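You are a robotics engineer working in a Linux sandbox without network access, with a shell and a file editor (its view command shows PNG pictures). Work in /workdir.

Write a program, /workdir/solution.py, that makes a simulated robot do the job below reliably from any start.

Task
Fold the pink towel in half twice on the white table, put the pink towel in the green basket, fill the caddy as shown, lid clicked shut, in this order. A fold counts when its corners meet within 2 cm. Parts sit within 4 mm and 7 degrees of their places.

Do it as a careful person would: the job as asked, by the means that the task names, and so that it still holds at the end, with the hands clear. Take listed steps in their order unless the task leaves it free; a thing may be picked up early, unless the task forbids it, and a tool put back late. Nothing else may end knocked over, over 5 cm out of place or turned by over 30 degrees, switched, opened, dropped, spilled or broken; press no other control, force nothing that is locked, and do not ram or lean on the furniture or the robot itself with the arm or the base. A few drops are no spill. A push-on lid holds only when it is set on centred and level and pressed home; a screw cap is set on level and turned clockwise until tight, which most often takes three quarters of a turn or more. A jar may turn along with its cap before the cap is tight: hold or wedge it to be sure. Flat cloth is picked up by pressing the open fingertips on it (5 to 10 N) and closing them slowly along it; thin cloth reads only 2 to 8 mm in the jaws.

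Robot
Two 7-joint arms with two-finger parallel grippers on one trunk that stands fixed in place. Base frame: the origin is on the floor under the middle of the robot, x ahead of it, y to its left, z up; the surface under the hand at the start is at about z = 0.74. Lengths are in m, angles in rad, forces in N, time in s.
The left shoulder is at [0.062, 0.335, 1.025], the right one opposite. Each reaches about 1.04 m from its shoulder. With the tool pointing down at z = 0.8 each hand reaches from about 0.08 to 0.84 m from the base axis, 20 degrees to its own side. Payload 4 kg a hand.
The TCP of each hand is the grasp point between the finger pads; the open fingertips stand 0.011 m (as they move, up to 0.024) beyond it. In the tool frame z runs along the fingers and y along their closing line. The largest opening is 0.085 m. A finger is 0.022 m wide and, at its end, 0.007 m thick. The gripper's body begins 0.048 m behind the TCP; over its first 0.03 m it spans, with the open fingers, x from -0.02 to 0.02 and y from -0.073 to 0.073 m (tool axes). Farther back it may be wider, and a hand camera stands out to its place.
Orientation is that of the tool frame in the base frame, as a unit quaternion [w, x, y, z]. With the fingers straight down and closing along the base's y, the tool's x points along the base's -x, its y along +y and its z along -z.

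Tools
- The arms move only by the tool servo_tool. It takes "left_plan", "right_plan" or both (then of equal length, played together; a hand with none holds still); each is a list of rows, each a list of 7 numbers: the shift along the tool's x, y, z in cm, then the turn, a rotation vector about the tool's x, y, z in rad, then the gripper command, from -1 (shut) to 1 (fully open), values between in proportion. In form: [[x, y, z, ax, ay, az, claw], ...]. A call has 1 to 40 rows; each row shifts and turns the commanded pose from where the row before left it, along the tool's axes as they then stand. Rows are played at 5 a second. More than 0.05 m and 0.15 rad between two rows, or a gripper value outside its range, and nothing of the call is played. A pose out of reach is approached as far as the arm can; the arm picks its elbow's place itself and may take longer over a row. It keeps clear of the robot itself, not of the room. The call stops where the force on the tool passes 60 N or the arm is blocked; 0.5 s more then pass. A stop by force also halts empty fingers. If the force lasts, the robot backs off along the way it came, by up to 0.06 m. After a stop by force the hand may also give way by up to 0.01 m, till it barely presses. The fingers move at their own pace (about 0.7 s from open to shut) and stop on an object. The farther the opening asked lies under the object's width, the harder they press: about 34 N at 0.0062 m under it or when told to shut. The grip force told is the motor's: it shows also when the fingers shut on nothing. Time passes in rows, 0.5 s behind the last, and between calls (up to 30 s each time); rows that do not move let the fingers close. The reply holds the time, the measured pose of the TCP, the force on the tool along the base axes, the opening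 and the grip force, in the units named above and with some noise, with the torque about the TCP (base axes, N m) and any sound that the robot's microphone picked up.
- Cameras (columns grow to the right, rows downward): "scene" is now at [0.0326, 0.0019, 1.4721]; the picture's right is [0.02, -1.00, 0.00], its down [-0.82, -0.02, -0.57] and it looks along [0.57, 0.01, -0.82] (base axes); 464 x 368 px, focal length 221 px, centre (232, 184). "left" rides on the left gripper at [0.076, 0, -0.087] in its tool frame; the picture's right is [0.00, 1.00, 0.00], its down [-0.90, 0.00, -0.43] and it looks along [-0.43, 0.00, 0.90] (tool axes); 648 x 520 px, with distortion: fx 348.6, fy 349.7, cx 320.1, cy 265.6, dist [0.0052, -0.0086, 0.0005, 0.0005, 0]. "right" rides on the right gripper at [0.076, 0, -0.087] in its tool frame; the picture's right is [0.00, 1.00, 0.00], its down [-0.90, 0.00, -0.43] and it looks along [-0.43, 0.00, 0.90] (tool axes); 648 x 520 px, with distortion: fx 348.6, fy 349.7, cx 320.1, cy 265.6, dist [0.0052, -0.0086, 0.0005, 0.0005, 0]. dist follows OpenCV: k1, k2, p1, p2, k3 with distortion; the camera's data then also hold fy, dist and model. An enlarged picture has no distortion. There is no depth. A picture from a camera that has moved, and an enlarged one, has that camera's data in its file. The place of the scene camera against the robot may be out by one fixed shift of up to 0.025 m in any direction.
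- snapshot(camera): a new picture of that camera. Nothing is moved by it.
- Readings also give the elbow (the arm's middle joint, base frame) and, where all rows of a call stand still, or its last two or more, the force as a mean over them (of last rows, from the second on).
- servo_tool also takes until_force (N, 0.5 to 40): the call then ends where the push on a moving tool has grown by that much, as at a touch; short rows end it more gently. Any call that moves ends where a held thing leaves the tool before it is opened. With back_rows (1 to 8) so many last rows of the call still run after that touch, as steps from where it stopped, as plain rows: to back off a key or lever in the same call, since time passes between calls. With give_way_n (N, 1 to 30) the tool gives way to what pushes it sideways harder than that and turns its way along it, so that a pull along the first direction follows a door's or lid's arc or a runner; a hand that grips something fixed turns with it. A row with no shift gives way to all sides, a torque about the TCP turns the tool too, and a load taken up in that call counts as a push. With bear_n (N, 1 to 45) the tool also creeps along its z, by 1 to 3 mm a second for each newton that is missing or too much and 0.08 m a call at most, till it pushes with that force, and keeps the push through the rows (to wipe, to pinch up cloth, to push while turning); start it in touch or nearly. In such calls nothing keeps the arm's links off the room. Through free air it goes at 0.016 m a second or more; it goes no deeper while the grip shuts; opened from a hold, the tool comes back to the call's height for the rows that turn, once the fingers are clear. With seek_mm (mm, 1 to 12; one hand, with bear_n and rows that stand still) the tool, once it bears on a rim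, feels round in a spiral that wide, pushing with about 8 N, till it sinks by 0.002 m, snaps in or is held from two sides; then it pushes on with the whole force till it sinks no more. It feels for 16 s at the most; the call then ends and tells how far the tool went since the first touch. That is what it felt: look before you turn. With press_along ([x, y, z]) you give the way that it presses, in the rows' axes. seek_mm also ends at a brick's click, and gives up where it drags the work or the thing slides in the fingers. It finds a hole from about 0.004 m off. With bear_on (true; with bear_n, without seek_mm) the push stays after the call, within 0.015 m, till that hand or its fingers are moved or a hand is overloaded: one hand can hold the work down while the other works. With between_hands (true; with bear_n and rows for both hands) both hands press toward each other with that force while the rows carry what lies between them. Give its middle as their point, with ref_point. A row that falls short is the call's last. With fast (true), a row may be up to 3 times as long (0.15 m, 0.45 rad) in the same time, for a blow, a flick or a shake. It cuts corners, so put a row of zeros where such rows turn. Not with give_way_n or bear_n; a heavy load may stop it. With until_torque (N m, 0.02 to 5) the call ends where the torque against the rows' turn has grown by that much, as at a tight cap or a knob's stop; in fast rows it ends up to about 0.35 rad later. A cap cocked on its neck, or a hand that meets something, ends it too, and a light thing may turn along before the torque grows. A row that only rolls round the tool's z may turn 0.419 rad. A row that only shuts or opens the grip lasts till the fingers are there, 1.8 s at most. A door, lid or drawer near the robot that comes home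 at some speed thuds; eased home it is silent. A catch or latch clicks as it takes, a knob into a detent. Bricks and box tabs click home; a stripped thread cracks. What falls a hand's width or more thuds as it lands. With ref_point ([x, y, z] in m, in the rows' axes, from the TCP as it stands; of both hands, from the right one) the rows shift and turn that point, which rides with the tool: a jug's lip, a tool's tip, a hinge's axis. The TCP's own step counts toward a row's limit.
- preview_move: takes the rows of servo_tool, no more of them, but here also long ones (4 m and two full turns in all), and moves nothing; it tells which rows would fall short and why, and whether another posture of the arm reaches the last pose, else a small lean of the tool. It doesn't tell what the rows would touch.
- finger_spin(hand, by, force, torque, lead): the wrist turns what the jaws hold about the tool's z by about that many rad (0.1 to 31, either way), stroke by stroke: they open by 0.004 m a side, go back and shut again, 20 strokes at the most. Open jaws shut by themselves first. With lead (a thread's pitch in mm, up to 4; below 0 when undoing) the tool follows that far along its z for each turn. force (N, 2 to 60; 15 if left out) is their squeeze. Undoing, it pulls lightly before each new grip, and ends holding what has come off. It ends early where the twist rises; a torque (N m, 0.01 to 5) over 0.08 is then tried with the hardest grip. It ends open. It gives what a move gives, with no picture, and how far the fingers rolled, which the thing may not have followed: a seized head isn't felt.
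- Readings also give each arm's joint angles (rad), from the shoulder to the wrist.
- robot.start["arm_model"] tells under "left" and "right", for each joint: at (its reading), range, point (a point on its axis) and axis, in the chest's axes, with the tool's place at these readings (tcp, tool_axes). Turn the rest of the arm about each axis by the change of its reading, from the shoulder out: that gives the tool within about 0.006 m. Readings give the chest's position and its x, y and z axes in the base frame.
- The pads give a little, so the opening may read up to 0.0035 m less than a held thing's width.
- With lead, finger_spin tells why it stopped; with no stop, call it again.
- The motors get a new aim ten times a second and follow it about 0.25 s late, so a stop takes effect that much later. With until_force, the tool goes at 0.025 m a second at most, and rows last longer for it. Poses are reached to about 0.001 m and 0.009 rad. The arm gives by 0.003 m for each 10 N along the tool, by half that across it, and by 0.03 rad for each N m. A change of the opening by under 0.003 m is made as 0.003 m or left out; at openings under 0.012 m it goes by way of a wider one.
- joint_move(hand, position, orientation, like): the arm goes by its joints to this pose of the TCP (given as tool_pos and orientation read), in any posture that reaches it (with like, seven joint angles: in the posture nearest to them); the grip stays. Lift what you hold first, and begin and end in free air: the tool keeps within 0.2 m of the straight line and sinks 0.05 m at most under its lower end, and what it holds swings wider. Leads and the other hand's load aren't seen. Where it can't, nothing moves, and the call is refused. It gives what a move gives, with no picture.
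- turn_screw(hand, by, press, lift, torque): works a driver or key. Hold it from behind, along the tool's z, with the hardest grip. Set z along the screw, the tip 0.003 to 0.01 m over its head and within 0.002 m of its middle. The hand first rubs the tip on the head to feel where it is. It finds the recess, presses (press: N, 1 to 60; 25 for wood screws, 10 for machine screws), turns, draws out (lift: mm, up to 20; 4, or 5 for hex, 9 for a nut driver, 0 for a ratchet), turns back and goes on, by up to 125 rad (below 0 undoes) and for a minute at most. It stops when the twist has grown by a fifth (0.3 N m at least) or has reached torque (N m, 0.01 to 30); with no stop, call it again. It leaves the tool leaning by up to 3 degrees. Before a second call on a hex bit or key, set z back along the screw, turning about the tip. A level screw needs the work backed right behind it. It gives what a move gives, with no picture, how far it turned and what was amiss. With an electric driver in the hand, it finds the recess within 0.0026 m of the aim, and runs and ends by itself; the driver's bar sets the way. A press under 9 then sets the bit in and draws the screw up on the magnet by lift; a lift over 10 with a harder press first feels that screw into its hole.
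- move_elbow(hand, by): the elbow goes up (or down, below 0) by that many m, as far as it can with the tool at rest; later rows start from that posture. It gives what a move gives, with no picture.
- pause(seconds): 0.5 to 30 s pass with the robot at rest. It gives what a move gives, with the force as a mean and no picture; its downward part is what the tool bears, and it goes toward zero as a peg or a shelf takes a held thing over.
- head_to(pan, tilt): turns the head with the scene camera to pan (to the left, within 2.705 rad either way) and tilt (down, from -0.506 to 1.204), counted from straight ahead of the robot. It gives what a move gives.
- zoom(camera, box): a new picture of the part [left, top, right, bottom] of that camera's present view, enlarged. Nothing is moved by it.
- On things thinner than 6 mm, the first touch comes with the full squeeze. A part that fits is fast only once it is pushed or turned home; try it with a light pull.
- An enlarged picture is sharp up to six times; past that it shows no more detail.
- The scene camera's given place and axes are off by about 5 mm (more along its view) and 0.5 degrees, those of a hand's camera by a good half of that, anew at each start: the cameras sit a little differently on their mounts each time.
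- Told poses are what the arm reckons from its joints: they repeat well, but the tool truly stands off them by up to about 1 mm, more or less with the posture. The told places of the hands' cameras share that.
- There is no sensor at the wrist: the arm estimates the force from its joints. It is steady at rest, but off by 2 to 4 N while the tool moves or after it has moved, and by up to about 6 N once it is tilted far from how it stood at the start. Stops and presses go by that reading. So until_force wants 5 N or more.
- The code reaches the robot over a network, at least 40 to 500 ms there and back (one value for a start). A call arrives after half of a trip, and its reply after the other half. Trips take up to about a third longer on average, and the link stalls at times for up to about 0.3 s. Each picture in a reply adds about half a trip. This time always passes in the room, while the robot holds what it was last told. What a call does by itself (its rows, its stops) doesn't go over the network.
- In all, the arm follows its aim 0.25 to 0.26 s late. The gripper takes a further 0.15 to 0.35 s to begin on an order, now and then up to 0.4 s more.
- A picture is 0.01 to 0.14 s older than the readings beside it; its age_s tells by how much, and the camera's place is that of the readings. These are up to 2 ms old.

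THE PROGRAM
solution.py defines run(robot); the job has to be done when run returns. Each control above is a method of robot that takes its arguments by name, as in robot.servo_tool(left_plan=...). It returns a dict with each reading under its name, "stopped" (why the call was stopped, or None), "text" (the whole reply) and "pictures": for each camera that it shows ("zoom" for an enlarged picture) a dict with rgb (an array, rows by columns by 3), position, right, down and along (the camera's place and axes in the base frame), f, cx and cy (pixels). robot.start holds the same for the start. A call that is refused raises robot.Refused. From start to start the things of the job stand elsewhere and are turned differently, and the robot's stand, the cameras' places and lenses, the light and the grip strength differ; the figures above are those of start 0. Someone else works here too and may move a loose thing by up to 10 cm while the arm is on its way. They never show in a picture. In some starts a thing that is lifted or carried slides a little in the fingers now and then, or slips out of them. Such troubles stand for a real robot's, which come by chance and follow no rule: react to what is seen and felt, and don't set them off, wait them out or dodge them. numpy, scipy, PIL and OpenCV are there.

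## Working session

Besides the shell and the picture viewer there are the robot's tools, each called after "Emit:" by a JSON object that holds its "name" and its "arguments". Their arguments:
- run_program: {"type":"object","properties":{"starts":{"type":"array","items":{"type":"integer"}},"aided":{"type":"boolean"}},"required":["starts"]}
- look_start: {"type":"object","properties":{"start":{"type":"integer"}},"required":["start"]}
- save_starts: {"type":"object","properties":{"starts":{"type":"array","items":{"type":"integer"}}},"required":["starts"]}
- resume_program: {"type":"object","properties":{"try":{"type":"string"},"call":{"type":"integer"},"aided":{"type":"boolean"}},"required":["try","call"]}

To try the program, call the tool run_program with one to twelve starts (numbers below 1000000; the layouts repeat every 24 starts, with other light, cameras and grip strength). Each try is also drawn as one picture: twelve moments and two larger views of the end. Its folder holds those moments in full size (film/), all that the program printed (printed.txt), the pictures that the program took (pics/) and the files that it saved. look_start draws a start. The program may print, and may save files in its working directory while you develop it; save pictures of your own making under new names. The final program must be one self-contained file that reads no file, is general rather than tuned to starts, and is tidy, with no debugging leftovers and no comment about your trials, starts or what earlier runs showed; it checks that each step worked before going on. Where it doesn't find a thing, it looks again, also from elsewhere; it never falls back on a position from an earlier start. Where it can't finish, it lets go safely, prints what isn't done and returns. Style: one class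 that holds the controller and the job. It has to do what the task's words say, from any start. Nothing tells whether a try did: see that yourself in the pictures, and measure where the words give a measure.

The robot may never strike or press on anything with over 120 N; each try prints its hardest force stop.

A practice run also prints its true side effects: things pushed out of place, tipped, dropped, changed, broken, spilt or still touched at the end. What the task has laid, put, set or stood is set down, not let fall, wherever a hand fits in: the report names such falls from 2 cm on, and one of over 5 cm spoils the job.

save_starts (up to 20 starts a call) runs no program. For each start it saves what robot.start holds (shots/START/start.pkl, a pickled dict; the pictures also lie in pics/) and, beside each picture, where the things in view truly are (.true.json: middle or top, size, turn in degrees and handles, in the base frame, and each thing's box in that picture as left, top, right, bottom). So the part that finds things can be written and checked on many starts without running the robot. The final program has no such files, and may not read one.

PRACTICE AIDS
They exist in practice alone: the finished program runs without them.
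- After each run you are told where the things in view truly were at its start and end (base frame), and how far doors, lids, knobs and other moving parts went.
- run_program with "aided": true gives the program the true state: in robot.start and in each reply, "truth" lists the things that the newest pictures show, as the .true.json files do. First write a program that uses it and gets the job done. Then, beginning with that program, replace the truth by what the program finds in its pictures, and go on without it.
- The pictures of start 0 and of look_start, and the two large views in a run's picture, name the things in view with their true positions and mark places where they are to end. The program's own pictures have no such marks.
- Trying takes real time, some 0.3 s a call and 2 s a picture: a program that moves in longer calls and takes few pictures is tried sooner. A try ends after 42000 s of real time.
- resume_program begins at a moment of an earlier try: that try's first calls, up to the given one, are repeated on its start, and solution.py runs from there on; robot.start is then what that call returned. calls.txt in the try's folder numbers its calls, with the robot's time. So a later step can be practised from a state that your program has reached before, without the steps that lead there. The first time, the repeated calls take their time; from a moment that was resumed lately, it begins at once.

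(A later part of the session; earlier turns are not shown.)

```bash
cd /workdir && cat src/c_motion.py src/d_look.py src/g_whole.py src/z_run.py dev/dbg.py
```

```text
def columns(points):
    """Points, thinned out, with those that lie under them."""
    points = np.unique(np.round(points / 0.002), axis=0) * 0.002
    points = points[np.append(np.diff(points[:, :2], axis=0).any(1), True)]
    return np.vstack([points - drop * UP for drop in np.arange(0, points[:, 2].max() - TABLE_Z, 0.015)])


def room(place, axes, opening, points):
    """How far the gripper in a pose, with its camera and wrist, is from points."""
    x, y, z = ((points - place) @ axes).T
    inner, tip = opening / 2, fingertip(opening)
    tiers = [(-0.0115, 0.0115, inner + 0.0145, tip), (-0.014, 0.014, inner + 0.03, tip - 0.04),
             (-0.02, 0.02, inner + 0.04, -0.048), (-0.04, 0.1, 0.04, -0.07), (-0.07, 0.09, 0.05, -0.12)]
    return min(np.maximum.reduce([back - x, x - front, np.abs(y) - side, z - end]).min()
               for back, front, side, end in tiers)


class Job:
    """The controller of both arms and the job that they do. A step that didn't work raises RuntimeError."""

    def __init__(self, robot):
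        self.robot = robot
        self.state = dict(robot.start)
        self.opening = {hand: FULL_OPENING for hand in HANDS}
        self.shoulder = {hand: np.array([0.06, 0.33 * SIDE[hand], self.state["chest position"][2]]) for hand in HANDS}
        self.mount = {hand: np.zeros(6) for hand in HANDS}
        self.scene = self.view = prepared(robot.start["pictures"]["scene"])
        self.scene_shift = np.zeros(2)
        self.basket = self.tray = self.caddy = self.lane = self.caddy_spot = None
        self.loose, self.filled, self.heard = {}, [], ""
        self.facing = {hand: 0.0 for hand in HANDS}
        self.bite = {hand: 0.0 for hand in HANDS}

    # ------------------------------------------------------------------ motion

    def call(self, name, **arguments):
        reply = getattr(self.robot, name)(**arguments)
        self.state.update(reply)
        self.heard += str(reply.get("heard", ""))
        return reply

    def pose(self, hand):
        w, x, y, z = self.state[hand + "_orientation"]
        return np.array(self.state[hand + "_tool_pos"]), Rotation.from_quat([x, y, z, w]).as_matrix()

    def gap(self, hand):
        return self.state[hand + "_opening"]

    def tips(self, hand):
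        return placed(self.pose(hand), [0, 0, fingertip(self.gap(hand))])

    def posture(self, hand, place, axes):
        """The joint angles that come nearest to a pose with the elbow up, and how far it is out of reach."""
        wrist = place - WRIST_TO_TCP * axes[:, 2] - self.shoulder[hand]
        span, outward = np.linalg.norm(wrist), unit(wrist[:2])
        bend = math.acos(np.clip((span ** 2 - UPPER_ARM ** 2 - FOREARM ** 2) / (2 * UPPER_ARM * FOREARM), -1, 1))
        lift = math.acos(wrist[2] / span) - math.atan2(FOREARM * math.sin(bend), UPPER_ARM + FOREARM * math.cos(bend))
        forearm = at(outward * math.sin(lift + bend), math.cos(lift + bend))
        yaw, lean = yaw_and_lean(axes)
        angles = [-SIDE[hand] * heading(wrist), lift, 0.0, bend, 0.0, math.pi - lift - bend - lean @ outward,
                  -SIDE[hand] * wrap(yaw - heading(wrist))]
        return angles, max(span - WRIST_SPAN[1], WRIST_SPAN[0] - span,
                           0.2 * (math.acos(forearm @ axes[:, 2]) - WRIST_BEND))

    def roll(self, hand, place, axes):
        """How far the last joint is from the middle of its range in a pose."""
        return -SIDE[hand] * self.posture(hand, place, axes)[0][6]

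    def reaching(self, hand, tips, yaw, lean=(0.0, 0.0), opening=0.0, along=None):
        """A waypoint with the fingertips at a place, leant no more than the arm needs to get there."""
        along = unit((tips - self.shoulder[hand])[:2]) if along is None else along
        options = []
        for extra in sorted(np.arange(-0.8, 0.81, 0.025), key=abs):
            axes = tool_axes(yaw, lean + extra * along)
            place = tips - fingertip(opening) * axes[:, 2]
            options.append((self.posture(hand, place, axes)[1], (place, axes, opening)))
            if options[-1][0] <= 0:
                break
        return min(options, key=lambda option: option[0])[1]

    def leg(self, hand, start, goal, roll):
        """Poses between two poses, as a function of 0..1, turning the way that the wrist allows."""
        (yaw0, lean0), (yaw1, lean1) = yaw_and_lean(start[1]), yaw_and_lean(goal[1])
        swing = wrap(yaw1 - yaw0)
        end_roll = roll + swing + wrap(self.roll(hand, *goal) - self.roll(hand, *start) - swing)
        if abs(end_roll) > math.pi and abs(swing) > 0.5:
            swing -= math.copysign(2 * math.pi, end_roll)
            end_roll = wrap(end_roll)

        def between(s):
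            return (start[0] + s * (goal[0] - start[0]), tool_axes(yaw0 + s * swing, lean0 + s * (lean1 - lean0)))

        return between, math.hypot(swing, np.linalg.norm(lean1 - lean0)), end_roll

    def rows(self, paths, step):
        """Each hand's servo rows through its waypoints, the waypoint that each row is bound for, and the last places."""
        plans, bound = {hand: [] for hand in paths}, []
        now = {hand: (*self.pose(hand), self.opening[hand]) for hand in paths}
        roll = {hand: -SIDE[hand] * self.state[hand + "_joint angles"][6] for hand in paths}
        for number, waypoints in enumerate(zip(*paths.values())):
            legs, count = {}, 1
            for hand, waypoint in zip(paths, waypoints):
                goal = [old if new is None else new for old, new in zip(now[hand], waypoint)]
                between, angle, roll[hand] = self.leg(hand, now[hand][:2], goal[:2], roll[hand])
                count = max(count, math.ceil(np.linalg.norm(goal[0] - now[hand][0]) / step), math.ceil(angle / 0.14))
                legs[hand] = between, now[hand][2], goal[2]
                now[hand] = goal
            bound += [number] * count
            for hand, (between, first, last) in legs.items():
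                for i in range(count):
                    (place, axes), (next_place, next_axes) = between(i / count), between((i + 1) / count)
                    plans[hand].append([*(100 * axes.T @ (next_place - place)), *turn_vector(axes.T @ next_axes),
                                        claw(first + (last - first) * (i + 1) / count)])
        return plans, bound, {hand: goal[0] for hand, goal in now.items()}

    def follow(self, paths, step=0.04, rest=0, resumes=6, **options):
        """Leads the hands through their waypoints (place, axes, opening; None keeps a value); tells of a stop.

        A stop for a thing that left the tool doesn't count while the fingers still have something between them.
        """
        plans, bound, ends = self.rows(paths, step)
        for plan in plans.values():
            plan += [[0.0] * 6 + plan[-1][6:]] * rest
        for first in range(0, len(bound) + rest, 40):
            part = {hand: np.array(plan[first:first + 40]).tolist() for hand, plan in plans.items()}
            reply = self.call("servo_tool", **{hand + "_plan": plan for hand, plan in part.items()}, **options)
            row = re.search(r"row (\d+)", reply["stopped"] or "")
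            row = max(int(row[1]) - 1, 0) if row else -1
            for hand, plan in part.items():
                self.opening[hand] = (plan[min(row, len(plan) - 1)][6] + 1) / 2 * FULL_OPENING
            if reply["stopped"] or "out of reach" in reply["text"]:
                break
        if resumes and "left the tool" in (reply["stopped"] or "") and min(map(self.gap, paths)) > HELD_GAP:
            number = bound[min(first + max(row, 0), len(bound) - 1)]
            return self.follow({hand: path[number:] for hand, path in paths.items()}, step, rest, resumes - 1, **options)
        short = any(np.linalg.norm(self.pose(hand)[0] - ends[hand]) > 0.008 for hand in paths)
        if "left" in paths:
            self.tuck_elbow("left")
        return reply["stopped"] or ("a hand fell short" if short else None)

    def tuck_elbow(self, hand):
        """Brings an elbow that has wandered outward back up."""
        wrist = placed(self.pose(hand), [0, 0, -WRIST_TO_TCP]) - self.shoulder[hand]
        elbow = np.array(self.state[hand + "_elbow"]) - self.shoulder[hand]
        if SIDE[hand] * elbow[:2] @ across(unit(wrist[:2])) > 0.04 and SIDE[hand] * elbow[1] > 0.01:
            self.call("move_elbow", hand=hand, by=0.05)

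    def move(self, hand, place=None, axes=None, opening=None, **options):
        return self.follow({hand: [(place, axes, opening)]}, **options)

    def shift(self, hand, by, **options):
        return self.move(hand, self.pose(hand)[0] + by, **options)

    def rise(self, *hands):
        """Takes the hands straight up to the height at which they travel."""
        if any(self.tips(hand)[2] < TRAVEL_Z - 0.02 for hand in hands):
            self.follow({hand: [self.reaching(hand, at(self.tips(hand), max(self.tips(hand)[2], TRAVEL_Z)),
                                              *yaw_and_lean(self.pose(hand)[1]), self.opening[hand])]
                         for hand in hands}, step=0.048)

    def swing(self, hand, place, axes, opening=None):
        """Takes an empty hand up and by its joints over a pose, which also puts its elbow up."""
        self.rise(hand)
        tips = place + fingertip(self.opening[hand]) * axes[:, 2]
        place, axes, _ = self.reaching(hand, at(tips, max(tips[2], TRAVEL_Z)), *yaw_and_lean(axes), self.opening[hand])
        x, y, z, w = Rotation.from_matrix(axes).as_quat()
        try:
            self.call("joint_move", hand=hand, position=place.tolist(), orientation=[float(v) for v in (w, x, y, z)],
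                      like=[float(v) for v in self.posture(hand, place, axes)[0]])
        except self.robot.Refused:
            self.move(hand, place, axes)
        if opening is not None and abs(opening - self.opening[hand]) > 0.001:
            self.move(hand, opening=opening)

    def park(self, *hands):
        """Takes empty hands out of the scene camera's view of the table's middle."""
        self.rise(*hands)
        for hand in hands:
            aside = -0.33 if hand == "right" else 0.3 if self.basket is None else np.clip(self.basket[0][1], 0.25, 0.5)
            if np.linalg.norm(self.pose(hand)[0] - [0.38, aside, 1.08]) > 0.02:
                self.swing(hand, np.array([0.38, aside, 1.08]), tool_axes(0))

    # ------------------------------------------------------------------ looking

    def picture(self, hand):
        """A new picture of a hand's camera, in which the fingers count as hiding."""
        picture = prepared(remounted(self.call("snapshot", camera=hand)["pictures"][hand], self.mount[hand]))
        return hidden(picture, [placed(self.pose(hand), body) for body in fingers(self.gap(hand))], 5)

    def look(self, hand, target, distance, yaw, pitch=0.25):
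        """A picture of a place from above, which shows it just over the fingers."""
        axes = tool_axes(yaw, pitch * way(yaw))
        tips = target - axes @ (CAMERA_PLACE + distance * np.array([-0.3, 0, 0.954]) - [0, 0, fingertip(FULL_OPENING)])
        place, axes, opening = self.reaching(hand, tips, yaw, pitch * way(yaw), FULL_OPENING)
        self.swing(hand, place, axes, opening)
        if np.linalg.norm(place - self.pose(hand)[0]) > 0.01:
            self.move(hand, place, axes)
        return self.picture(hand)

    def turn_head(self, target):
        sight = at(target, TABLE_Z) - self.scene["position"]
        self.call("head_to", pan=heading(sight), tilt=min(math.atan2(-sight[2], np.linalg.norm(sight[:2])), 1.2))
        self.scene = prepared(self.call("snapshot", camera="scene")["pictures"]["scene"])

    def overview(self, middle, half):
        """An enlarged picture of the scene camera round a place on the table."""
        target = at(middle - self.scene_shift, TABLE_Z)
        size = np.array(self.scene["open"].shape[::-1])
        reach = size * min(self.scene["f"] * half / np.linalg.norm(target - self.scene["position"]) / size[1], 0.5)
        centre = np.clip(project(self.scene, [target])[0], reach, size - reach)
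        zoom = self.call("zoom", camera="scene", box=[*map(float, centre - reach), *map(float, centre + reach)])
        picture = prepared(zoom["pictures"]["zoom"])
        return {**picture, "position": picture["position"] + at(self.scene_shift, 0)}

    def sight(self, colour, middle, half, least):
        """About where the largest patch of a colour lies; the head turns further till it sees one, then a hand looks."""
        for aside in (0.0, 0.3, -0.3, None):
            if aside is None:
                picture = self.look("left" if middle[1] > 0.1 else "right", at(middle, TABLE_Z), 0.5, 0.0)
            else:
                self.turn_head(middle + [0, aside])
                picture = self.overview(middle, max(half))
            found = patches(picture, colour, middle, half, TABLE_Z + 0.02, 0.003)
            if found and area(found[0][0]) > least:
                return bounding_box(found[0][0])[0]
        raise RuntimeError(f"nothing {colour} is to be seen on the table")

    def find_basket(self, near):
        """Notes the middle, size and yaw of the basket's rim."""
        for yaw in (0.0, -0.7, 0.7, 0.0):
            found = patches(self.look("left", at(near, RIM_Z), 0.4, yaw), "green", near, 0.3, RIM_Z, 0.002)
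            if found:
                near, size, _ = self.basket = bounding_box(found[0][0])
                if size.min() > 0.19 and found[0][1].mean() > 0.8:
                    return
        raise RuntimeError("the green basket is not to be found")

    def find_parts(self, keys, near, half):
        """Notes where parts stand near a place, looking from more sides while one is missing."""
        pictures, missing = [], list(keys)
        for yaws in ((0.0, 1.2), (-1.2,), (0.6,)):
            pictures += [self.look("right", at(near, TRAY_Z + 0.03), 0.4, yaw) for yaw in yaws]
            for key in list(missing):
                pose, belief = find_part(PARTS[key], pictures, near, half)
                if belief > 0.25:
                    self.loose[key] = (pose[0], self.tray[1]) if self.tray and PARTS[key].nestle else pose
                    missing.remove(key)
            if not missing:
                break
        return missing

    def survey(self):
        """Finds the basket, the tray and the parts, and the lane between them in which the towel is folded."""
        self.park(*HANDS)
        near = self.sight("green", np.array([0.5, 0.25]), (0.3, 0.6), 0.01)
        dish = self.sight("blue", near - [0.04, 0.6], (0.15, 0.4), 0.0012)
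        self.find_basket(near)
        if "dish" in self.find_parts(PARTS, dish + [0.095, -0.02], (0.17, 0.24)):
            raise RuntimeError("the soap dish is not to be found")
        yaw = wrap(heading(self.loose["dish"][1][:, 0]) + math.pi / 2, math.pi) - math.pi / 2
        self.tray = standing(placed(standing(self.loose["dish"][0], 0, yaw), at(-DISH_ON_TRAY, 0)), TABLE_Z, yaw)
        self.mark_lane()
        self.caddy_spot = np.array([max(self.lane.front + 0.07, 0.41), self.tray[0][1] - 0.34])
        self.turn_head(self.lane.middle)

    def mark_lane(self):
        middle, size, yaw = self.basket
        rim = placed(standing(middle, 0, yaw), block((-size[0] / 2, size[0] / 2), [-size[1] / 2], [0]))
        edge = placed(self.tray, block([-TRAY[0] / 2], (-TRAY[1] / 2, TRAY[1] / 6), [0]))
        left, right = rim[:, 1].min(), edge[:, 1].max()
        front = max(middle[0] - size[0] / 2, 0.29)
        self.lane = SimpleNamespace(left=left, right=right, front=front,
                                    middle=np.array([front + 0.15, max(left - 0.2, (left + right) / 2 - 0.012)]))

    # ------------------------------------------------------------------ the whole job

    def hands_free(self):
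        """Lowers whatever a hand still holds till it rests, lets go and takes the hands up."""
        for hand in HANDS:
            if self.holds(hand):
                self.shift(hand, (CLOTH_Z + 0.02 - self.tips(hand)[2]) * UP, step=0.005, until_force=8)
            if self.opening[hand] == 0:
                self.move(hand, opening=min(self.gap(hand) + 0.03, FULL_OPENING), rest=1)
        self.rise(*HANDS)

    def do_towel(self, todo):
        slid = self.clear_lane()
        try:
            shape = self.fold_towel()
            del todo[0]
            self.put_in_basket(shape)
            del todo[0]
        finally:
            self.hands_free()
            if slid > 0.03:
                self.slide_basket(-slid)

    def work(self):
        todo = ["fold the towel", "put the towel in the basket"] + [f"set in the {part.name}" for part in PARTS.values()]
        try:
            self.survey()
            self.do_towel(todo)
            self.park("left")
            self.measure_caddy()
            self.find_parts(PARTS, self.tray[0][:2], (0.2, 0.26))
            for key in PARTS:
                self.fill(key)
                del todo[0]
        except (RuntimeError, self.robot.Refused) as failure:
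            print(f"Stopped, because {failure}. Not done: {', '.join(todo)}.")
        self.hands_free()
def run(robot):
    Job(robot).work()


import os, time, pickle, sys, traceback
LAYOUTS=np.array([[0.473, 0.22, 0.521, -0.319], [0.479, 0.34, 0.529, -0.356], [0.424, 0.423, 0.453, -0.273], [0.515, 0.506, 0.549, -0.132], [0.473, 0.264, 0.532, -0.273], [0.392, 0.378, 0.427, -0.282], [0.507, 0.388, 0.559, -0.274], [0.416, 0.31, 0.47, -0.32], [0.522, 0.251, 0.573, -0.357], [0.505, 0.333, 0.561, -0.355], [0.456, 0.418, 0.503, -0.248], [0.463, 0.36, 0.52, -0.316], [0.409, 0.326, 0.462, -0.325], [0.516, 0.428, 0.586, -0.244], [0.489, 0.419, 0.509, -0.261], [0.416, 0.336, 0.494, -0.355], [0.527, 0.295, 0.544, -0.336], [0.41, 0.602, 0.479, -0.041], [0.526, 0.603, 0.554, 0.016], [0.451, 0.39, 0.517, -0.307], [0.462, 0.342, 0.523, -0.31], [0.527, 0.315, 0.56, -0.353], [0.53, 0.296, 0.573, -0.362], [0.386, 0.478, 0.422, -0.144]])

NAMES={'dish':'blue soap dish','soap':'yellow soap','lid':'soap dish lid','mug':'red tooth mug','tube':'toothpaste tube','comb':'wooden comb','brush':'orange toothbrush','caddy':'wash caddy'}
HT={'dish':.0195,'soap':.027,'lid':.023,'mug':.088,'tube':.124,'comb':.15,'brush':.178,'caddy':.036}
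def fmt(v):
    if isinstance(v,SimpleNamespace): return '<'+' '.join(k+'='+fmt(x) for k,x in vars(v).items() if k in('tip','angle','flaw','inward','space','neighbour'))+'>'
    if isinstance(v,dict): return '{'+' '.join('%s:%s'%(k,fmt(x)) for k,x in list(v.items())[:4])+'}' if 'rgb' not in v else 'pic'
    if isinstance(v,(list,tuple)): return '('+' '.join(fmt(x) for x in v[:5])+')'
    if isinstance(v,np.ndarray): return '['+' '.join('%.4g'%round(x,4) for x in v.ravel())+']' if v.size<=6 else 'A'
    if isinstance(v,float): return '%.4g'%v
    return 'f' if callable(v) else str(v)
class Dev(Job):
    def __init__(s,robot):
        s.t0=time.time(); s.calls=0; s.logf=open('log.txt','w'); s.depth=0; s.known={}; s.state=dict(robot.start)
        if 'scene' not in robot.start.get('pictures',{}): robot.start['pictures']=robot.snapshot(camera='scene')['pictures']; s.calls=1
        super().__init__(robot); s.note(robot.start)
        for h in HANDS:
            if s.state[h+'_opening']<0.083: s.opening[h]=0. if s.state[h+'_gripper_force']>3 else s.state[h+'_opening']
        try:
            v=[*s.known['green basket']['centre'][:2],*s.known['grey toiletries tray']['centre'][:2]]; s.layout=int(np.argmin(np.linalg.norm(LAYOUTS-v,axis=1)))
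        except KeyError: s.layout=-1
    def note(s,r):
        for t in r.get('truth') or []:
            if 'centre' in t: s.known[t['name']]={**t,'call':s.calls}
    def log(s,*a):
        print('[%d %.0fs r%.0f]'%(s.calls,s.state['time'],time.time()-s.t0),' '*s.depth,*[fmt(x) for x in a],file=s.logf,flush=True)
    def T(s,key):
        t=s.known.get(NAMES.get(key,key)); return t if t and t['call']>=s.calls-1 else None
    def err(s,key,pose):
        t=s.T(key)
        if t is None or pose is None: return 'n/a'
        c=placed(pose,[0,-0.0025*(key=='brush'),HT[key]/2])
        return 'err%s yaw%.0f tilt%.1f/%d'%(fmt(((c-t['centre'])*1000).round(1)),math.degrees(wrap(heading(pose[1][:,0])-math.radians(t['yaw']),math.pi)),math.degrees(math.acos(min(pose[1][2,2],1))),t['tilt'])
    def call(s,name,**k):
        s.calls+=1; r=super().call(name,**k); s.note(r)
        if name in ('snapshot','zoom'):
            f=sys._getframe(1)
            while f.f_code.co_name in('picture','look','overview','wrapped','<listcomp>','<dictcomp>','see_towel'): f=f.f_back
            p=r['pictures']['zoom' if name=='zoom' else k['camera']]; os.makedirs('my',exist_ok=True); n='my/%03d_%s'%(s.calls,f.f_code.co_name)
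            cv2.imwrite(n+'.png',p['rgb'][:,:,::-1]); pickle.dump(({a:v for a,v in p.items() if a!='rgb'},r.get('truth'),{h:s.pose(h) for h in HANDS},k['camera']),open(n+'.pkl','wb'))
            t=s.T('pink towel')
            if t and not s.filled and s.caddy is None and t['call']==s.calls: s.log('TOWEL',' '.join(fmt(np.array(c)) for c in t['own_corners']),'open',t.get('lies_open'),'top',t.get('top_z'),'SPREAD',max(math.dist(a[:2],b[:2]) for a in t['own_corners'] for b in t['own_corners']))
        else:
            with open('moves.pkl','ab') as f: pickle.dump((s.calls,name,k,None,{a:b for a,b in r.items() if a not in ('pictures','truth')}),f)
        extra=[l for l in r['text'].split('\n') if not l.startswith(('left_','right_','chest','head','time','taken','left joints allow','right joints allow','stops so far','hardest press')) and 'cx and cy' not in l]
        if extra: s.log('>',name,' | '.join(e[:110] for e in extra))
        return r
    def snap(s,tag=None):
        if s.lane is not None: s.overview(s.lane.middle,0.3)
def traced(name,after=None):
    f=getattr(Job,name)
    def wrapped(s,*a,**k):
        if not after: s.log(name,*[x for x in a if not isinstance(x,tuple)])
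        s.depth+=1
        try: r=f(s,*a,**k)
        except Exception as e: s.depth-=1; s.log('!!',name,repr(e)); raise
        s.depth-=1
        if after: s.log(name,*after(s,r,*a,**k))
        return r
    setattr(Dev,name,wrapped)
for n in 'survey clear_lane set_aside move_caddy pick insert press_lid fill lift_towel lift_anywhere hang_anew spread_out hang_and_lay first_fold second_fold put_in_basket slide_basket hands_free let_go'.split(): traced(n)
traced('find_basket',lambda s,r,*a:(s.basket,s.T('green basket') and s.T('green basket')['centre']))
traced('mark_lane',lambda s,r:(s.lane.left,s.lane.right,s.lane.front,s.lane.middle))
traced('find_parts',lambda s,r,*a:('missing',r,'; '.join(k+' '+s.err(k,p) for k,p in s.loose.items())))
traced('seen',lambda s,r,key,*a:(key,s.err(key,r)))
traced('best_grip',lambda s,r,key:(key,r))
traced('close_in',lambda s,r,key,a:(key,a,'->',r,s.tips('right')))
traced('still_there',lambda s,r,key,p,b:(key,r,s.err(key,p)))
traced('measure_caddy',lambda s,r:(s.err('caddy',s.caddy),s.mount['right']*1000))
traced('in_hand',lambda s,r,key,h:(key,'held',r[0][0],'same' if r[0] is h else '','gap',s.gap('right'),s.err(key,composed(s.pose('right'),r[0])),'| caddy',s.err('caddy',s.caddy),'| foot',composed(s.pose('right'),r[0])[0][2]-TABLE_Z))
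traced('check_seat',lambda s,r,key,b:(key,s.err(key,seated(PARTS[key],s.caddy))))
traced('take_corners',lambda s,r,c,*a,**k:(r,'gaps',[s.gap(h) for h in c],[s.tips(h) for h in c]))
traced('seen_anew',lambda s,r,h,c,z:(h,c.tip,'->',r))
traced('gather',lambda s,r,hands,w:([s.gap(h) for h in hands],[s.tips(h) for h in hands]))
traced('carry',lambda s,r,w,*a:([s.gap(h) for h in w[0]],[s.tips(h) for h in w[0]]))
traced('near_corners',lambda s,r:(r,))
traced('trail',lambda s,r,*a:(r[1][:3],))
traced('upper_corner',lambda s,r:(r,))
traced('folded_shape',lambda s,r,*a:([c.tip for c in r.values()],))
def guarded(s,f):
    try: f()
    except Exception as e: s.log('END',traceback.format_exc()); print('END',repr(e))
```

```bash
cd /workdir && cat src/e_towel.py
```

```text
    # ------------------------------------------------------------------ the towel

    def in_lane(self, ahead, aside=0.0):
        return np.array([self.lane.front + ahead, self.lane.middle[1] + aside])

    def see_towel(self, z=CLOTH_Z):
        """The towel's outline and corners in a new picture of the scene camera; it looks further afield if need be."""
        for half in (0.26, 0.5):
            self.view = self.overview(self.lane.middle, half)
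            outline, corners = towel_in(self.view, self.lane.middle, half + 0.06, z)
            if outline is not None and area(outline) > 0.008:
                return outline, corners
        raise RuntimeError("the towel is not to be seen")

    def cloth_pose(self, hand, tips, inward, lean=0.15):
        """A waypoint of a hand that holds a corner, from which the cloth runs towards the heading inward."""
        return self.reaching(hand, tips, inward + self.facing[hand], lean * way(inward))

    def edge_poses(self, middle, z, span, inward=0.0, splay=math.pi / 4):
        """Waypoints of both hands with an edge between them, from which the cloth runs towards the heading inward."""
        return {hand: self.cloth_pose(hand, at(middle + SIDE[hand] * span / 2 * across(way(inward)), z),
                                      inward - SIDE[hand] * max(splay, 0.4 * self.facing[hand])) for hand in HANDS}

    def holds(self, hand):
        return self.opening[hand] == 0 and self.gap(hand) > HELD_GAP

    def carry(self, waypoints, step=0.035):
        """Leads the hands that hold the towel through waypoints, each given by hand, and checks their hold."""
        stop = self.follow({hand: [waypoint[hand] for waypoint in waypoints] for hand in waypoints[0]}, step)
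        if not all(self.holds(hand) for hand in waypoints[0]):
            raise RuntimeError("the towel slipped")
        if stop:
            raise RuntimeError(f"the towel could not be carried: {stop}")

    def let_go(self, *hands):
        self.follow({hand: [(self.pose(hand)[0] + 0.002 * UP, None, max(0.04, self.gap(hand)))]
                     for hand in hands}, rest=2)
        self.follow({hand: [(self.pose(hand)[0] + 0.06 * UP, None, None)] for hand in hands}, step=0.025)

    def astride(self, hand, corner, grab, height):
        """A waypoint with the open fingers on both sides of a corner, and where their tips are to meet the table."""
        lean = grab.leans[hand] * corner.inward
        yaw = heading(corner.inward) + self.facing[hand]
        axes = self.reaching(hand, at(corner.tip + grab.bite * corner.inward, TABLE_Z), yaw, lean, grab.width,
                             corner.inward)[1]
        tilt = axes[:2, 2] @ corner.inward
        tips = at(corner.tip + (grab.bite + 0.03 * max(tilt, 0)) * corner.inward, grab.depth + 0.011 * abs(tilt))
        if height:
            return self.reaching(hand, tips + height * UP, *yaw_and_lean(axes), grab.width)
        return tips - fingertip(grab.width) * axes[:, 2], axes, grab.width

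    def seen_anew(self, hand, corner, z):
        """The corner as the hand's own camera shows it."""
        def unlike(other):
            return np.linalg.norm(other.tip - corner.tip) + 0.05 * np.linalg.norm(other.inward - corner.inward)

        found = towel_in(self.picture(hand), corner.tip, 0.17, z)[1]
        if not found or min(map(unlike, found)) > 0.13:
            raise RuntimeError("the towel's corner is gone")
        return min(found, key=unlike)

    def gather(self, hands, width):
        """Shuts the fingers slowly along the table; two hands draw together by what they gather of their edge."""
        starts = {hand: self.pose(hand) for hand in hands}
        openings = [*np.arange(width - 0.005, 0.011, -0.005), 0.0, 0.0, 0.0]
        paths = {hand: [] for hand in hands}
        for hand, (place, axes) in starts.items():
            closer = 0.008 * unit((starts[OTHER[hand]][0] - place) * [1, 1, 0]) if len(hands) == 2 else np.zeros(3)
            for lagging, opening in zip([width, width] + openings, openings):
                back = (fingertip(lagging) - fingertip(width)) * axes[:, 2] + 1e-4 * len(paths[hand]) * axes[:, 0]
                paths[hand].append((place - back + closer * (1 - opening / width), None, opening))
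        self.follow(paths, rest=2)

    def take_corners(self, corners, grab, look=True):
        """Takes a corner of the towel in each of the given hands; gives the corners as the hands saw them."""
        for hand, corner in corners.items():
            place, axes, _ = self.astride(hand, corner, grab, 0.09)
            apart = 0.06 * unit(corner.tip - corners[OTHER[hand]].tip) if len(corners) == 2 else np.zeros(2)
            self.swing(hand, place + at(apart, 0), axes)
        for _ in range(3):
            for _ in range(3):
                self.follow({hand: [self.astride(hand, corner, grab, 0.09)] for hand, corner in corners.items()})
                before = corners
                corners = {hand: self.seen_anew(hand, corner, grab.level) if look else corner
                           for hand, corner in before.items()}
                if all(np.linalg.norm(corners[hand].tip - before[hand].tip) < 0.03 for hand in corners):
                    break
            self.follow({hand: [self.astride(hand, corner, grab, 0.035)] for hand, corner in corners.items()})
            self.follow({hand: [self.astride(hand, corner, grab, 0)] for hand, corner in corners.items()},
                        step=0.005, until_force=14)
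            if all(self.tips(hand)[2] < RIM_Z - 0.01 for hand in corners) or not look:
                self.gather(list(corners), grab.width)
            if all(HELD_GAP < self.gap(hand) < 0.03 for hand in corners):
                self.bite.update({hand: grab.bite for hand in corners})
                return corners
            self.let_go(*corners)
            grab = SimpleNamespace(**{**vars(grab), "bite": grab.bite + 0.004, "width": min(grab.width + 0.008, 0.084)})
        raise RuntimeError("the towel's corner could not be gripped")

    def lift_towel(self, hint=None):
        """Hangs the towel from the left hand, by its flattest corner at the front right or near a hinted place."""
        def doubt(corner):
            distance = corner.tip.sum() if hint is None else 2 * np.linalg.norm(corner.tip - hint)
            return corner.flaw / 0.0008 + abs(corner.angle - math.pi / 2) / 0.3 + distance / 0.06

        for attempt in range(4):
            self.park(*HANDS)
            outline, corners = self.see_towel()
            try:
                if attempt == 3 or not corners:
                    return self.lift_anywhere(outline)
                corner, grab = min(corners, key=doubt), SimpleNamespace(**vars(GRABS["first"]))
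                roll = self.roll("left", at(corner.tip, 0.8), tool_axes(heading(corner.inward)))
                self.facing["left"] = math.pi * (abs(roll) > 2.55)
                while grab.bite < 0.05 and (corner.tip + grab.bite * corner.inward)[1] < self.lane.right + 0.02:
                    grab.bite += 0.005
                seen = self.take_corners({"left": corner}, grab)["left"]
                if np.linalg.norm(seen.tip - corner.tip) < 0.04:
                    self.scene_shift += seen.tip - corner.tip
                return self.hang_aside(outline.mean(0))
            except RuntimeError as setback:
                print("Trying again:", setback)
                self.hands_free()
        raise RuntimeError("the towel could not be lifted")

    def lift_anywhere(self, outline):
        """Hangs the towel from the left hand by its top layer, so that all folds drop out."""
        spot = SimpleNamespace(tip=outline.mean(0), inward=way(-math.pi / 2))
        self.facing["left"] = 0.0
        self.take_corners({"left": spot}, GRABS["top"], look=False)
        self.hang_aside(spot.tip)

    def hang_aside(self, middle):
        """Lifts the towel over its middle, and then out of the right hand's way."""
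        tips, inward = self.tips("left"), yaw_and_lean(self.pose("left")[1])[0] - self.facing["left"]
        self.carry([{"left": self.cloth_pose("left", place, angle, 0.0)} for place, angle in (
            (at(tips[:2] + 0.3 * (middle - tips[:2]), max(tips[2], 0.87)), inward), (at(middle, 1.08), inward),
            (at(self.in_lane(0.08, 0.05), 1.19), -math.pi / 2), (at(self.in_lane(0.08, 0.22), 1.19), -math.pi / 2))],
            0.045)

    def trail(self, *path):
        """Drags the hanging towel to the left over the table; gives its outline and its corners from right to left."""
        self.park("right")
        self.carry([{"left": self.cloth_pose("left", at(self.in_lane(0.12, aside), z), -math.pi / 2, 0.0)}
                    for aside, z in ((-0.11, 1.18), *path)], 0.04)
        outline, corners = self.see_towel()
        return outline, sorted(corners, key=lambda corner: corner.tip[1])

    def opposite_corner(self):
        """Lays out the corner opposite the one by which the towel hangs."""
        for _ in range(2):
            corners = self.trail((-0.11, 1.145), (0.0, 1.1), (0.25, 0.93))[1]
            lengths = [np.linalg.norm(at(corner.tip, CLOTH_Z) - self.tips("left")) + self.bite["left"]
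                       for corner in corners if corner.angle < 2.0 and corner.tip[1] < self.lane.middle[1] + 0.1]
            if lengths and lengths[0] > max([0.36] + [length + 0.03 for length in lengths[1:]]):
                return corners[0]
            self.hang_aside(self.in_lane(0.12, 0.1))
        raise RuntimeError("the towel's opposite corner does not lie free")

    def hang_anew(self, same_corner):
        """After a setback, hangs the towel from the left hand again: by what that holds, or by another corner."""
        self.let_go("right")
        self.park("right")
        if self.holds("left"):
            self.hang_aside(self.in_lane(0.12))
            if same_corner:
                return
        else:
            self.let_go("left")
            self.park("left")
            self.lift_anywhere(self.see_towel()[0])
        outline = self.trail((-0.13, 1.11), (0.17, 0.8))[0]
        self.let_go("left")
        self.lift_towel(outline[np.argmin(outline[:, 1])])

    def spread_out(self, opposite):
        """From the towel hanging by one corner, by way of a triangle, to the towel lying open."""
        self.facing["right"] = 0.0
        self.take_corners({"right": opposite}, GRABS["single"])
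        span = np.linalg.norm(TOWEL) - sum(self.bite.values()) - 0.004
        self.carry([self.edge_poses(self.in_lane(ahead, span / 2 - 0.15), z, share * span, splay=math.pi / 2)
                    for ahead, z, share in ((0.11, 0.88, 0.82), (0.08, 0.99, 0.9), (-0.01, 0.975, 1), (0.01, 0.94, 1),
                                            (0.24, 0.8, 1), (0.26, 0.79, 1))])
        hand, corner = self.upper_corner()
        self.let_go(hand)
        self.facing[hand] = 0.0
        self.take_corners({hand: corner}, GRABS["single"])
        self.hang_and_lay()
        self.carry([self.edge_poses((self.tips("left") + self.tips("right"))[:2] / 2 + [0.015, 0], 0.79, self.span())])
        self.let_go(*HANDS)

    def upper_corner(self):
        """The free corner of the triangle's upper flap, and the hand at the end of its long edge."""
        found = []
        for corner, hand in itertools.product(self.see_towel()[1], HANDS):
            edge = self.tips(hand)[:2] - corner.tip
            lengths = [np.linalg.norm(self.tips(end)[:2] - corner.tip) + self.bite[end] for end in (hand, OTHER[hand])]
            if np.abs(lengths - TOWEL + 0.015).sum() < 0.07:
                found.append((crease(self.view, corner.tip + 0.35 * edge, corner.tip + 0.65 * edge), hand, corner))
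        if not found:
            raise RuntimeError("the towel did not open into a triangle")
        return max(found, key=lambda candidate: candidate[0])[1:]

    def span(self):
        """How far apart the hands are when a short edge is straight between them."""
        return TOWEL[1] - 0.72 * sum(self.bite.values()) - 0.008

    def hang_and_lay(self):
        """Lifts the towel by the short edge between the hands and lays it down till it lies flat and free."""
        aside = 0.0
        for _ in range(3):
            left, right = (self.tips(hand)[:2] for hand in HANDS)
            middle, inward = (left + right) / 2, heading(left - right) - math.pi / 2
            start = min(np.linalg.norm(left - right), self.span())
            self.carry([self.edge_poses(middle + 0.02 * way(inward), 0.83, start, inward),
                        self.edge_poses((middle + self.in_lane(0.15)) / 2, 0.96, start, inward / 2)]
                       + [self.edge_poses(self.in_lane(ahead, aside), z, self.span())
                          for ahead, z in ((0.12, 1.11), (-0.03, 1.11), (-0.02, 1.07), (0.285, 0.835))])
            left, right = self.near_corners()
            if left is not None:
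                spare = self.lane.left - LANE_MARGINS[0] - left.tip[1], right.tip[1] - self.lane.right - LANE_MARGINS[1]
                if min(spare) > 0:
                    return
                aside += np.clip((spare[0] - spare[1]) / 2, min(spare) - 0.015, 0.015 - min(spare))
        raise RuntimeError("the towel does not come to lie flat and free")

    def near_corners(self):
        """The left and the right corner of the short edge that lies towards the robot, if it lies flat."""
        corners = self.see_towel()[1]
        left, right = (min((corner for corner in corners if abs(corner.angle - math.pi / 2) < 0.35
                            and corner.inward @ way(-SIDE[hand] * math.pi / 4) > 0.8),
                           key=lambda corner: corner.tip[0], default=None) for hand in HANDS)
        if left is None or right is None or abs(math.dist(left.tip, right.tip) - TOWEL[1]) > 0.02:
            return None, None
        return left, right

    def first_fold(self):
        """Lifts the open towel by its near corners, lays it down again and folds these onto the other two.

        The upper layer goes a little to the left, since it will be the inner one of the second fold and stick out.
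        """
        def near_edge():
            corners = self.near_corners()
            if corners[0] is None:
                raise RuntimeError("the towel's near edge does not lie flat")
            return dict(zip(HANDS, corners))

        self.rise(*HANDS)
        corners = near_edge()
        self.facing = {hand: 0.0 for hand in HANDS}
        seen = self.take_corners(corners, GRABS["single"])
        error = np.mean([seen[hand].tip - corners[hand].tip for hand in HANDS], 0)
        if np.linalg.norm(error) < 0.03:
            self.scene_shift += error
        self.hang_and_lay()
        for path in (((0.16, 0.85), (0.08, 0.816)), ((FOLD_INSET + 0.015, 0.77), (FOLD_INSET, 0.755))):
            left, right = (corner.tip for corner in near_edge().values())
            inward, middle = heading(left - right) - math.pi / 2, (left + right) / 2 + FOLD_SKEW * unit(left - right)
            self.carry([self.edge_poses(middle + ahead * way(inward), z, self.span(), inward) for ahead, z in path], 0.025)
        self.let_go(*HANDS)

    def folded_shape(self, size, z):
        """The corners of the folded towel, which must be a rectangle of about that size, by side: (ahead, left)."""
        self.park(*HANDS)
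        outline, corners = self.see_towel(z)
        middle, found, yaw = bounding_box(outline)
        if np.abs(found - size).max() > 0.025 or area(outline) < 0.85 * found.prod():
            raise RuntimeError("the fold is not even")
        swing = turn([0, 0, yaw])[:2, :2]
        shape = {side: SimpleNamespace(tip=middle + swing @ (found / 2 * side), inward=-swing @ unit(side))
                 for side in itertools.product((1, -1), repeat=2)}
        for corner in shape.values():
            corner.tip = corner.tip + strayed(corner, corners, 0.025, np.zeros(2))
        return shape

    def second_fold(self):
        """Turns the right half of the once folded towel over, and lets its edge unroll from the opening fingers."""
        def waypoint(hand, along, up, opening=0.0, apart=0.005):
            tips, yaw, lean = starts[hand]
            swing = turn([0, 0, twist])[:2, :2]
            place = tips[:2] - near + along * over - apart * SIDE[hand] * across(over)
            return self.reaching(hand, at(near + slid + swing @ place, tips[2] + up), yaw + twist, swing @ lean, opening)

        shape = self.folded_shape(TOWEL * [0.5, 1], CLOTH_Z + 0.004)
        self.facing = {"left": math.pi, "right": 0.0}
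        self.take_corners({hand: shape[SIDE[hand], -1] for hand in HANDS}, GRABS["double"])
        starts = {hand: (self.tips(hand), *yaw_and_lean(self.pose(hand)[1])) for hand in HANDS}
        over = unit(sum(side[1] * corner.tip for side, corner in shape.items()))
        near, far, slid, twist = shape[-1, 1].tip, shape[1, 1].tip, np.zeros(2), 0.0
        self.carry([{hand: waypoint(hand, along, up) for hand in HANDS}
                    for along, up in ((0.015, 0.03), (0.055, 0.052), (0.1, 0.052))], 0.02)
        corners = self.see_towel(CLOTH_Z + 0.004)[1]
        slid = strayed(shape[-1, 1], corners, 0.05, -0.025 * over)
        twist = wrap(heading(far + strayed(shape[1, 1], corners, 0.05, slid / 3) - near - slid) - heading(far - near))
        end = over @ (near - starts["right"][0][:2]) - UNROLLED_LENGTH
        self.carry([{hand: waypoint(hand, end, 0.03) for hand in HANDS}], 0.02)
        for along, up, opening in ((0.001, 0.03, 0.014), (0.02, 0.03, 0.016), (0.04, 0.035, 0.022), (0.06, 0.045, 0.03)):
            self.follow({hand: [waypoint(hand, end + along, up, opening)] for hand in HANDS}, step=0.008, rest=1)
        self.follow({hand: [waypoint(hand, end + 0.06, up, 0.03, apart) for up, apart in ((0.1, 0.005), (0.16, 0.03))]
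                     for hand in HANDS}, step=0.02)

    def fold_towel(self):
        """Folds the towel twice; after any setback it is hung up and spread out again."""
        self.lift_towel()
        self.move_caddy()
        same_corner = False
        for attempt in range(8):
            try:
                if attempt:
                    self.hang_anew(same_corner)
                same_corner = False
                opposite = self.opposite_corner()
                same_corner = attempt % 2 == 0
                self.spread_out(opposite)
                self.first_fold()
                self.second_fold()
                return self.folded_shape(TOWEL / 2 + [0, 0.015], CLOTH_Z + 0.01)
            except RuntimeError as setback:
                print("Starting again with the towel:", setback)
        raise RuntimeError("the towel is not folded")

    def put_in_basket(self, shape):
        """Carries the folded towel by its four corners and lays it into the basket."""
        self.find_basket(self.basket[0])
        middle, _, yaw = self.basket
        self.facing["left"] = 0.0
        corner = self.take_corners({"left": shape[-1, 1]}, GRABS["stack"])["left"]
        tips, inward = self.tips("left")[:2], yaw - math.pi / 4
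        end = placed(standing(middle, 0, yaw), [-0.06, 0.048, 0])[:2]
        self.carry([{"left": self.reaching("left", at(place, z), angle, (0.1, 0.0))} for place, z, angle in (
            (tips + 0.02 * corner.inward, 0.8, heading(corner.inward)), (tips + 0.07 * corner.inward, 0.98, inward),
            (end + 0.17 * way(inward), 0.98, inward), (end + 0.16 * way(inward), 0.93, inward),
            (end + 0.03 * way(inward), 0.8, inward), (end, 0.757, inward))], 0.028)
        self.let_go("left")
```

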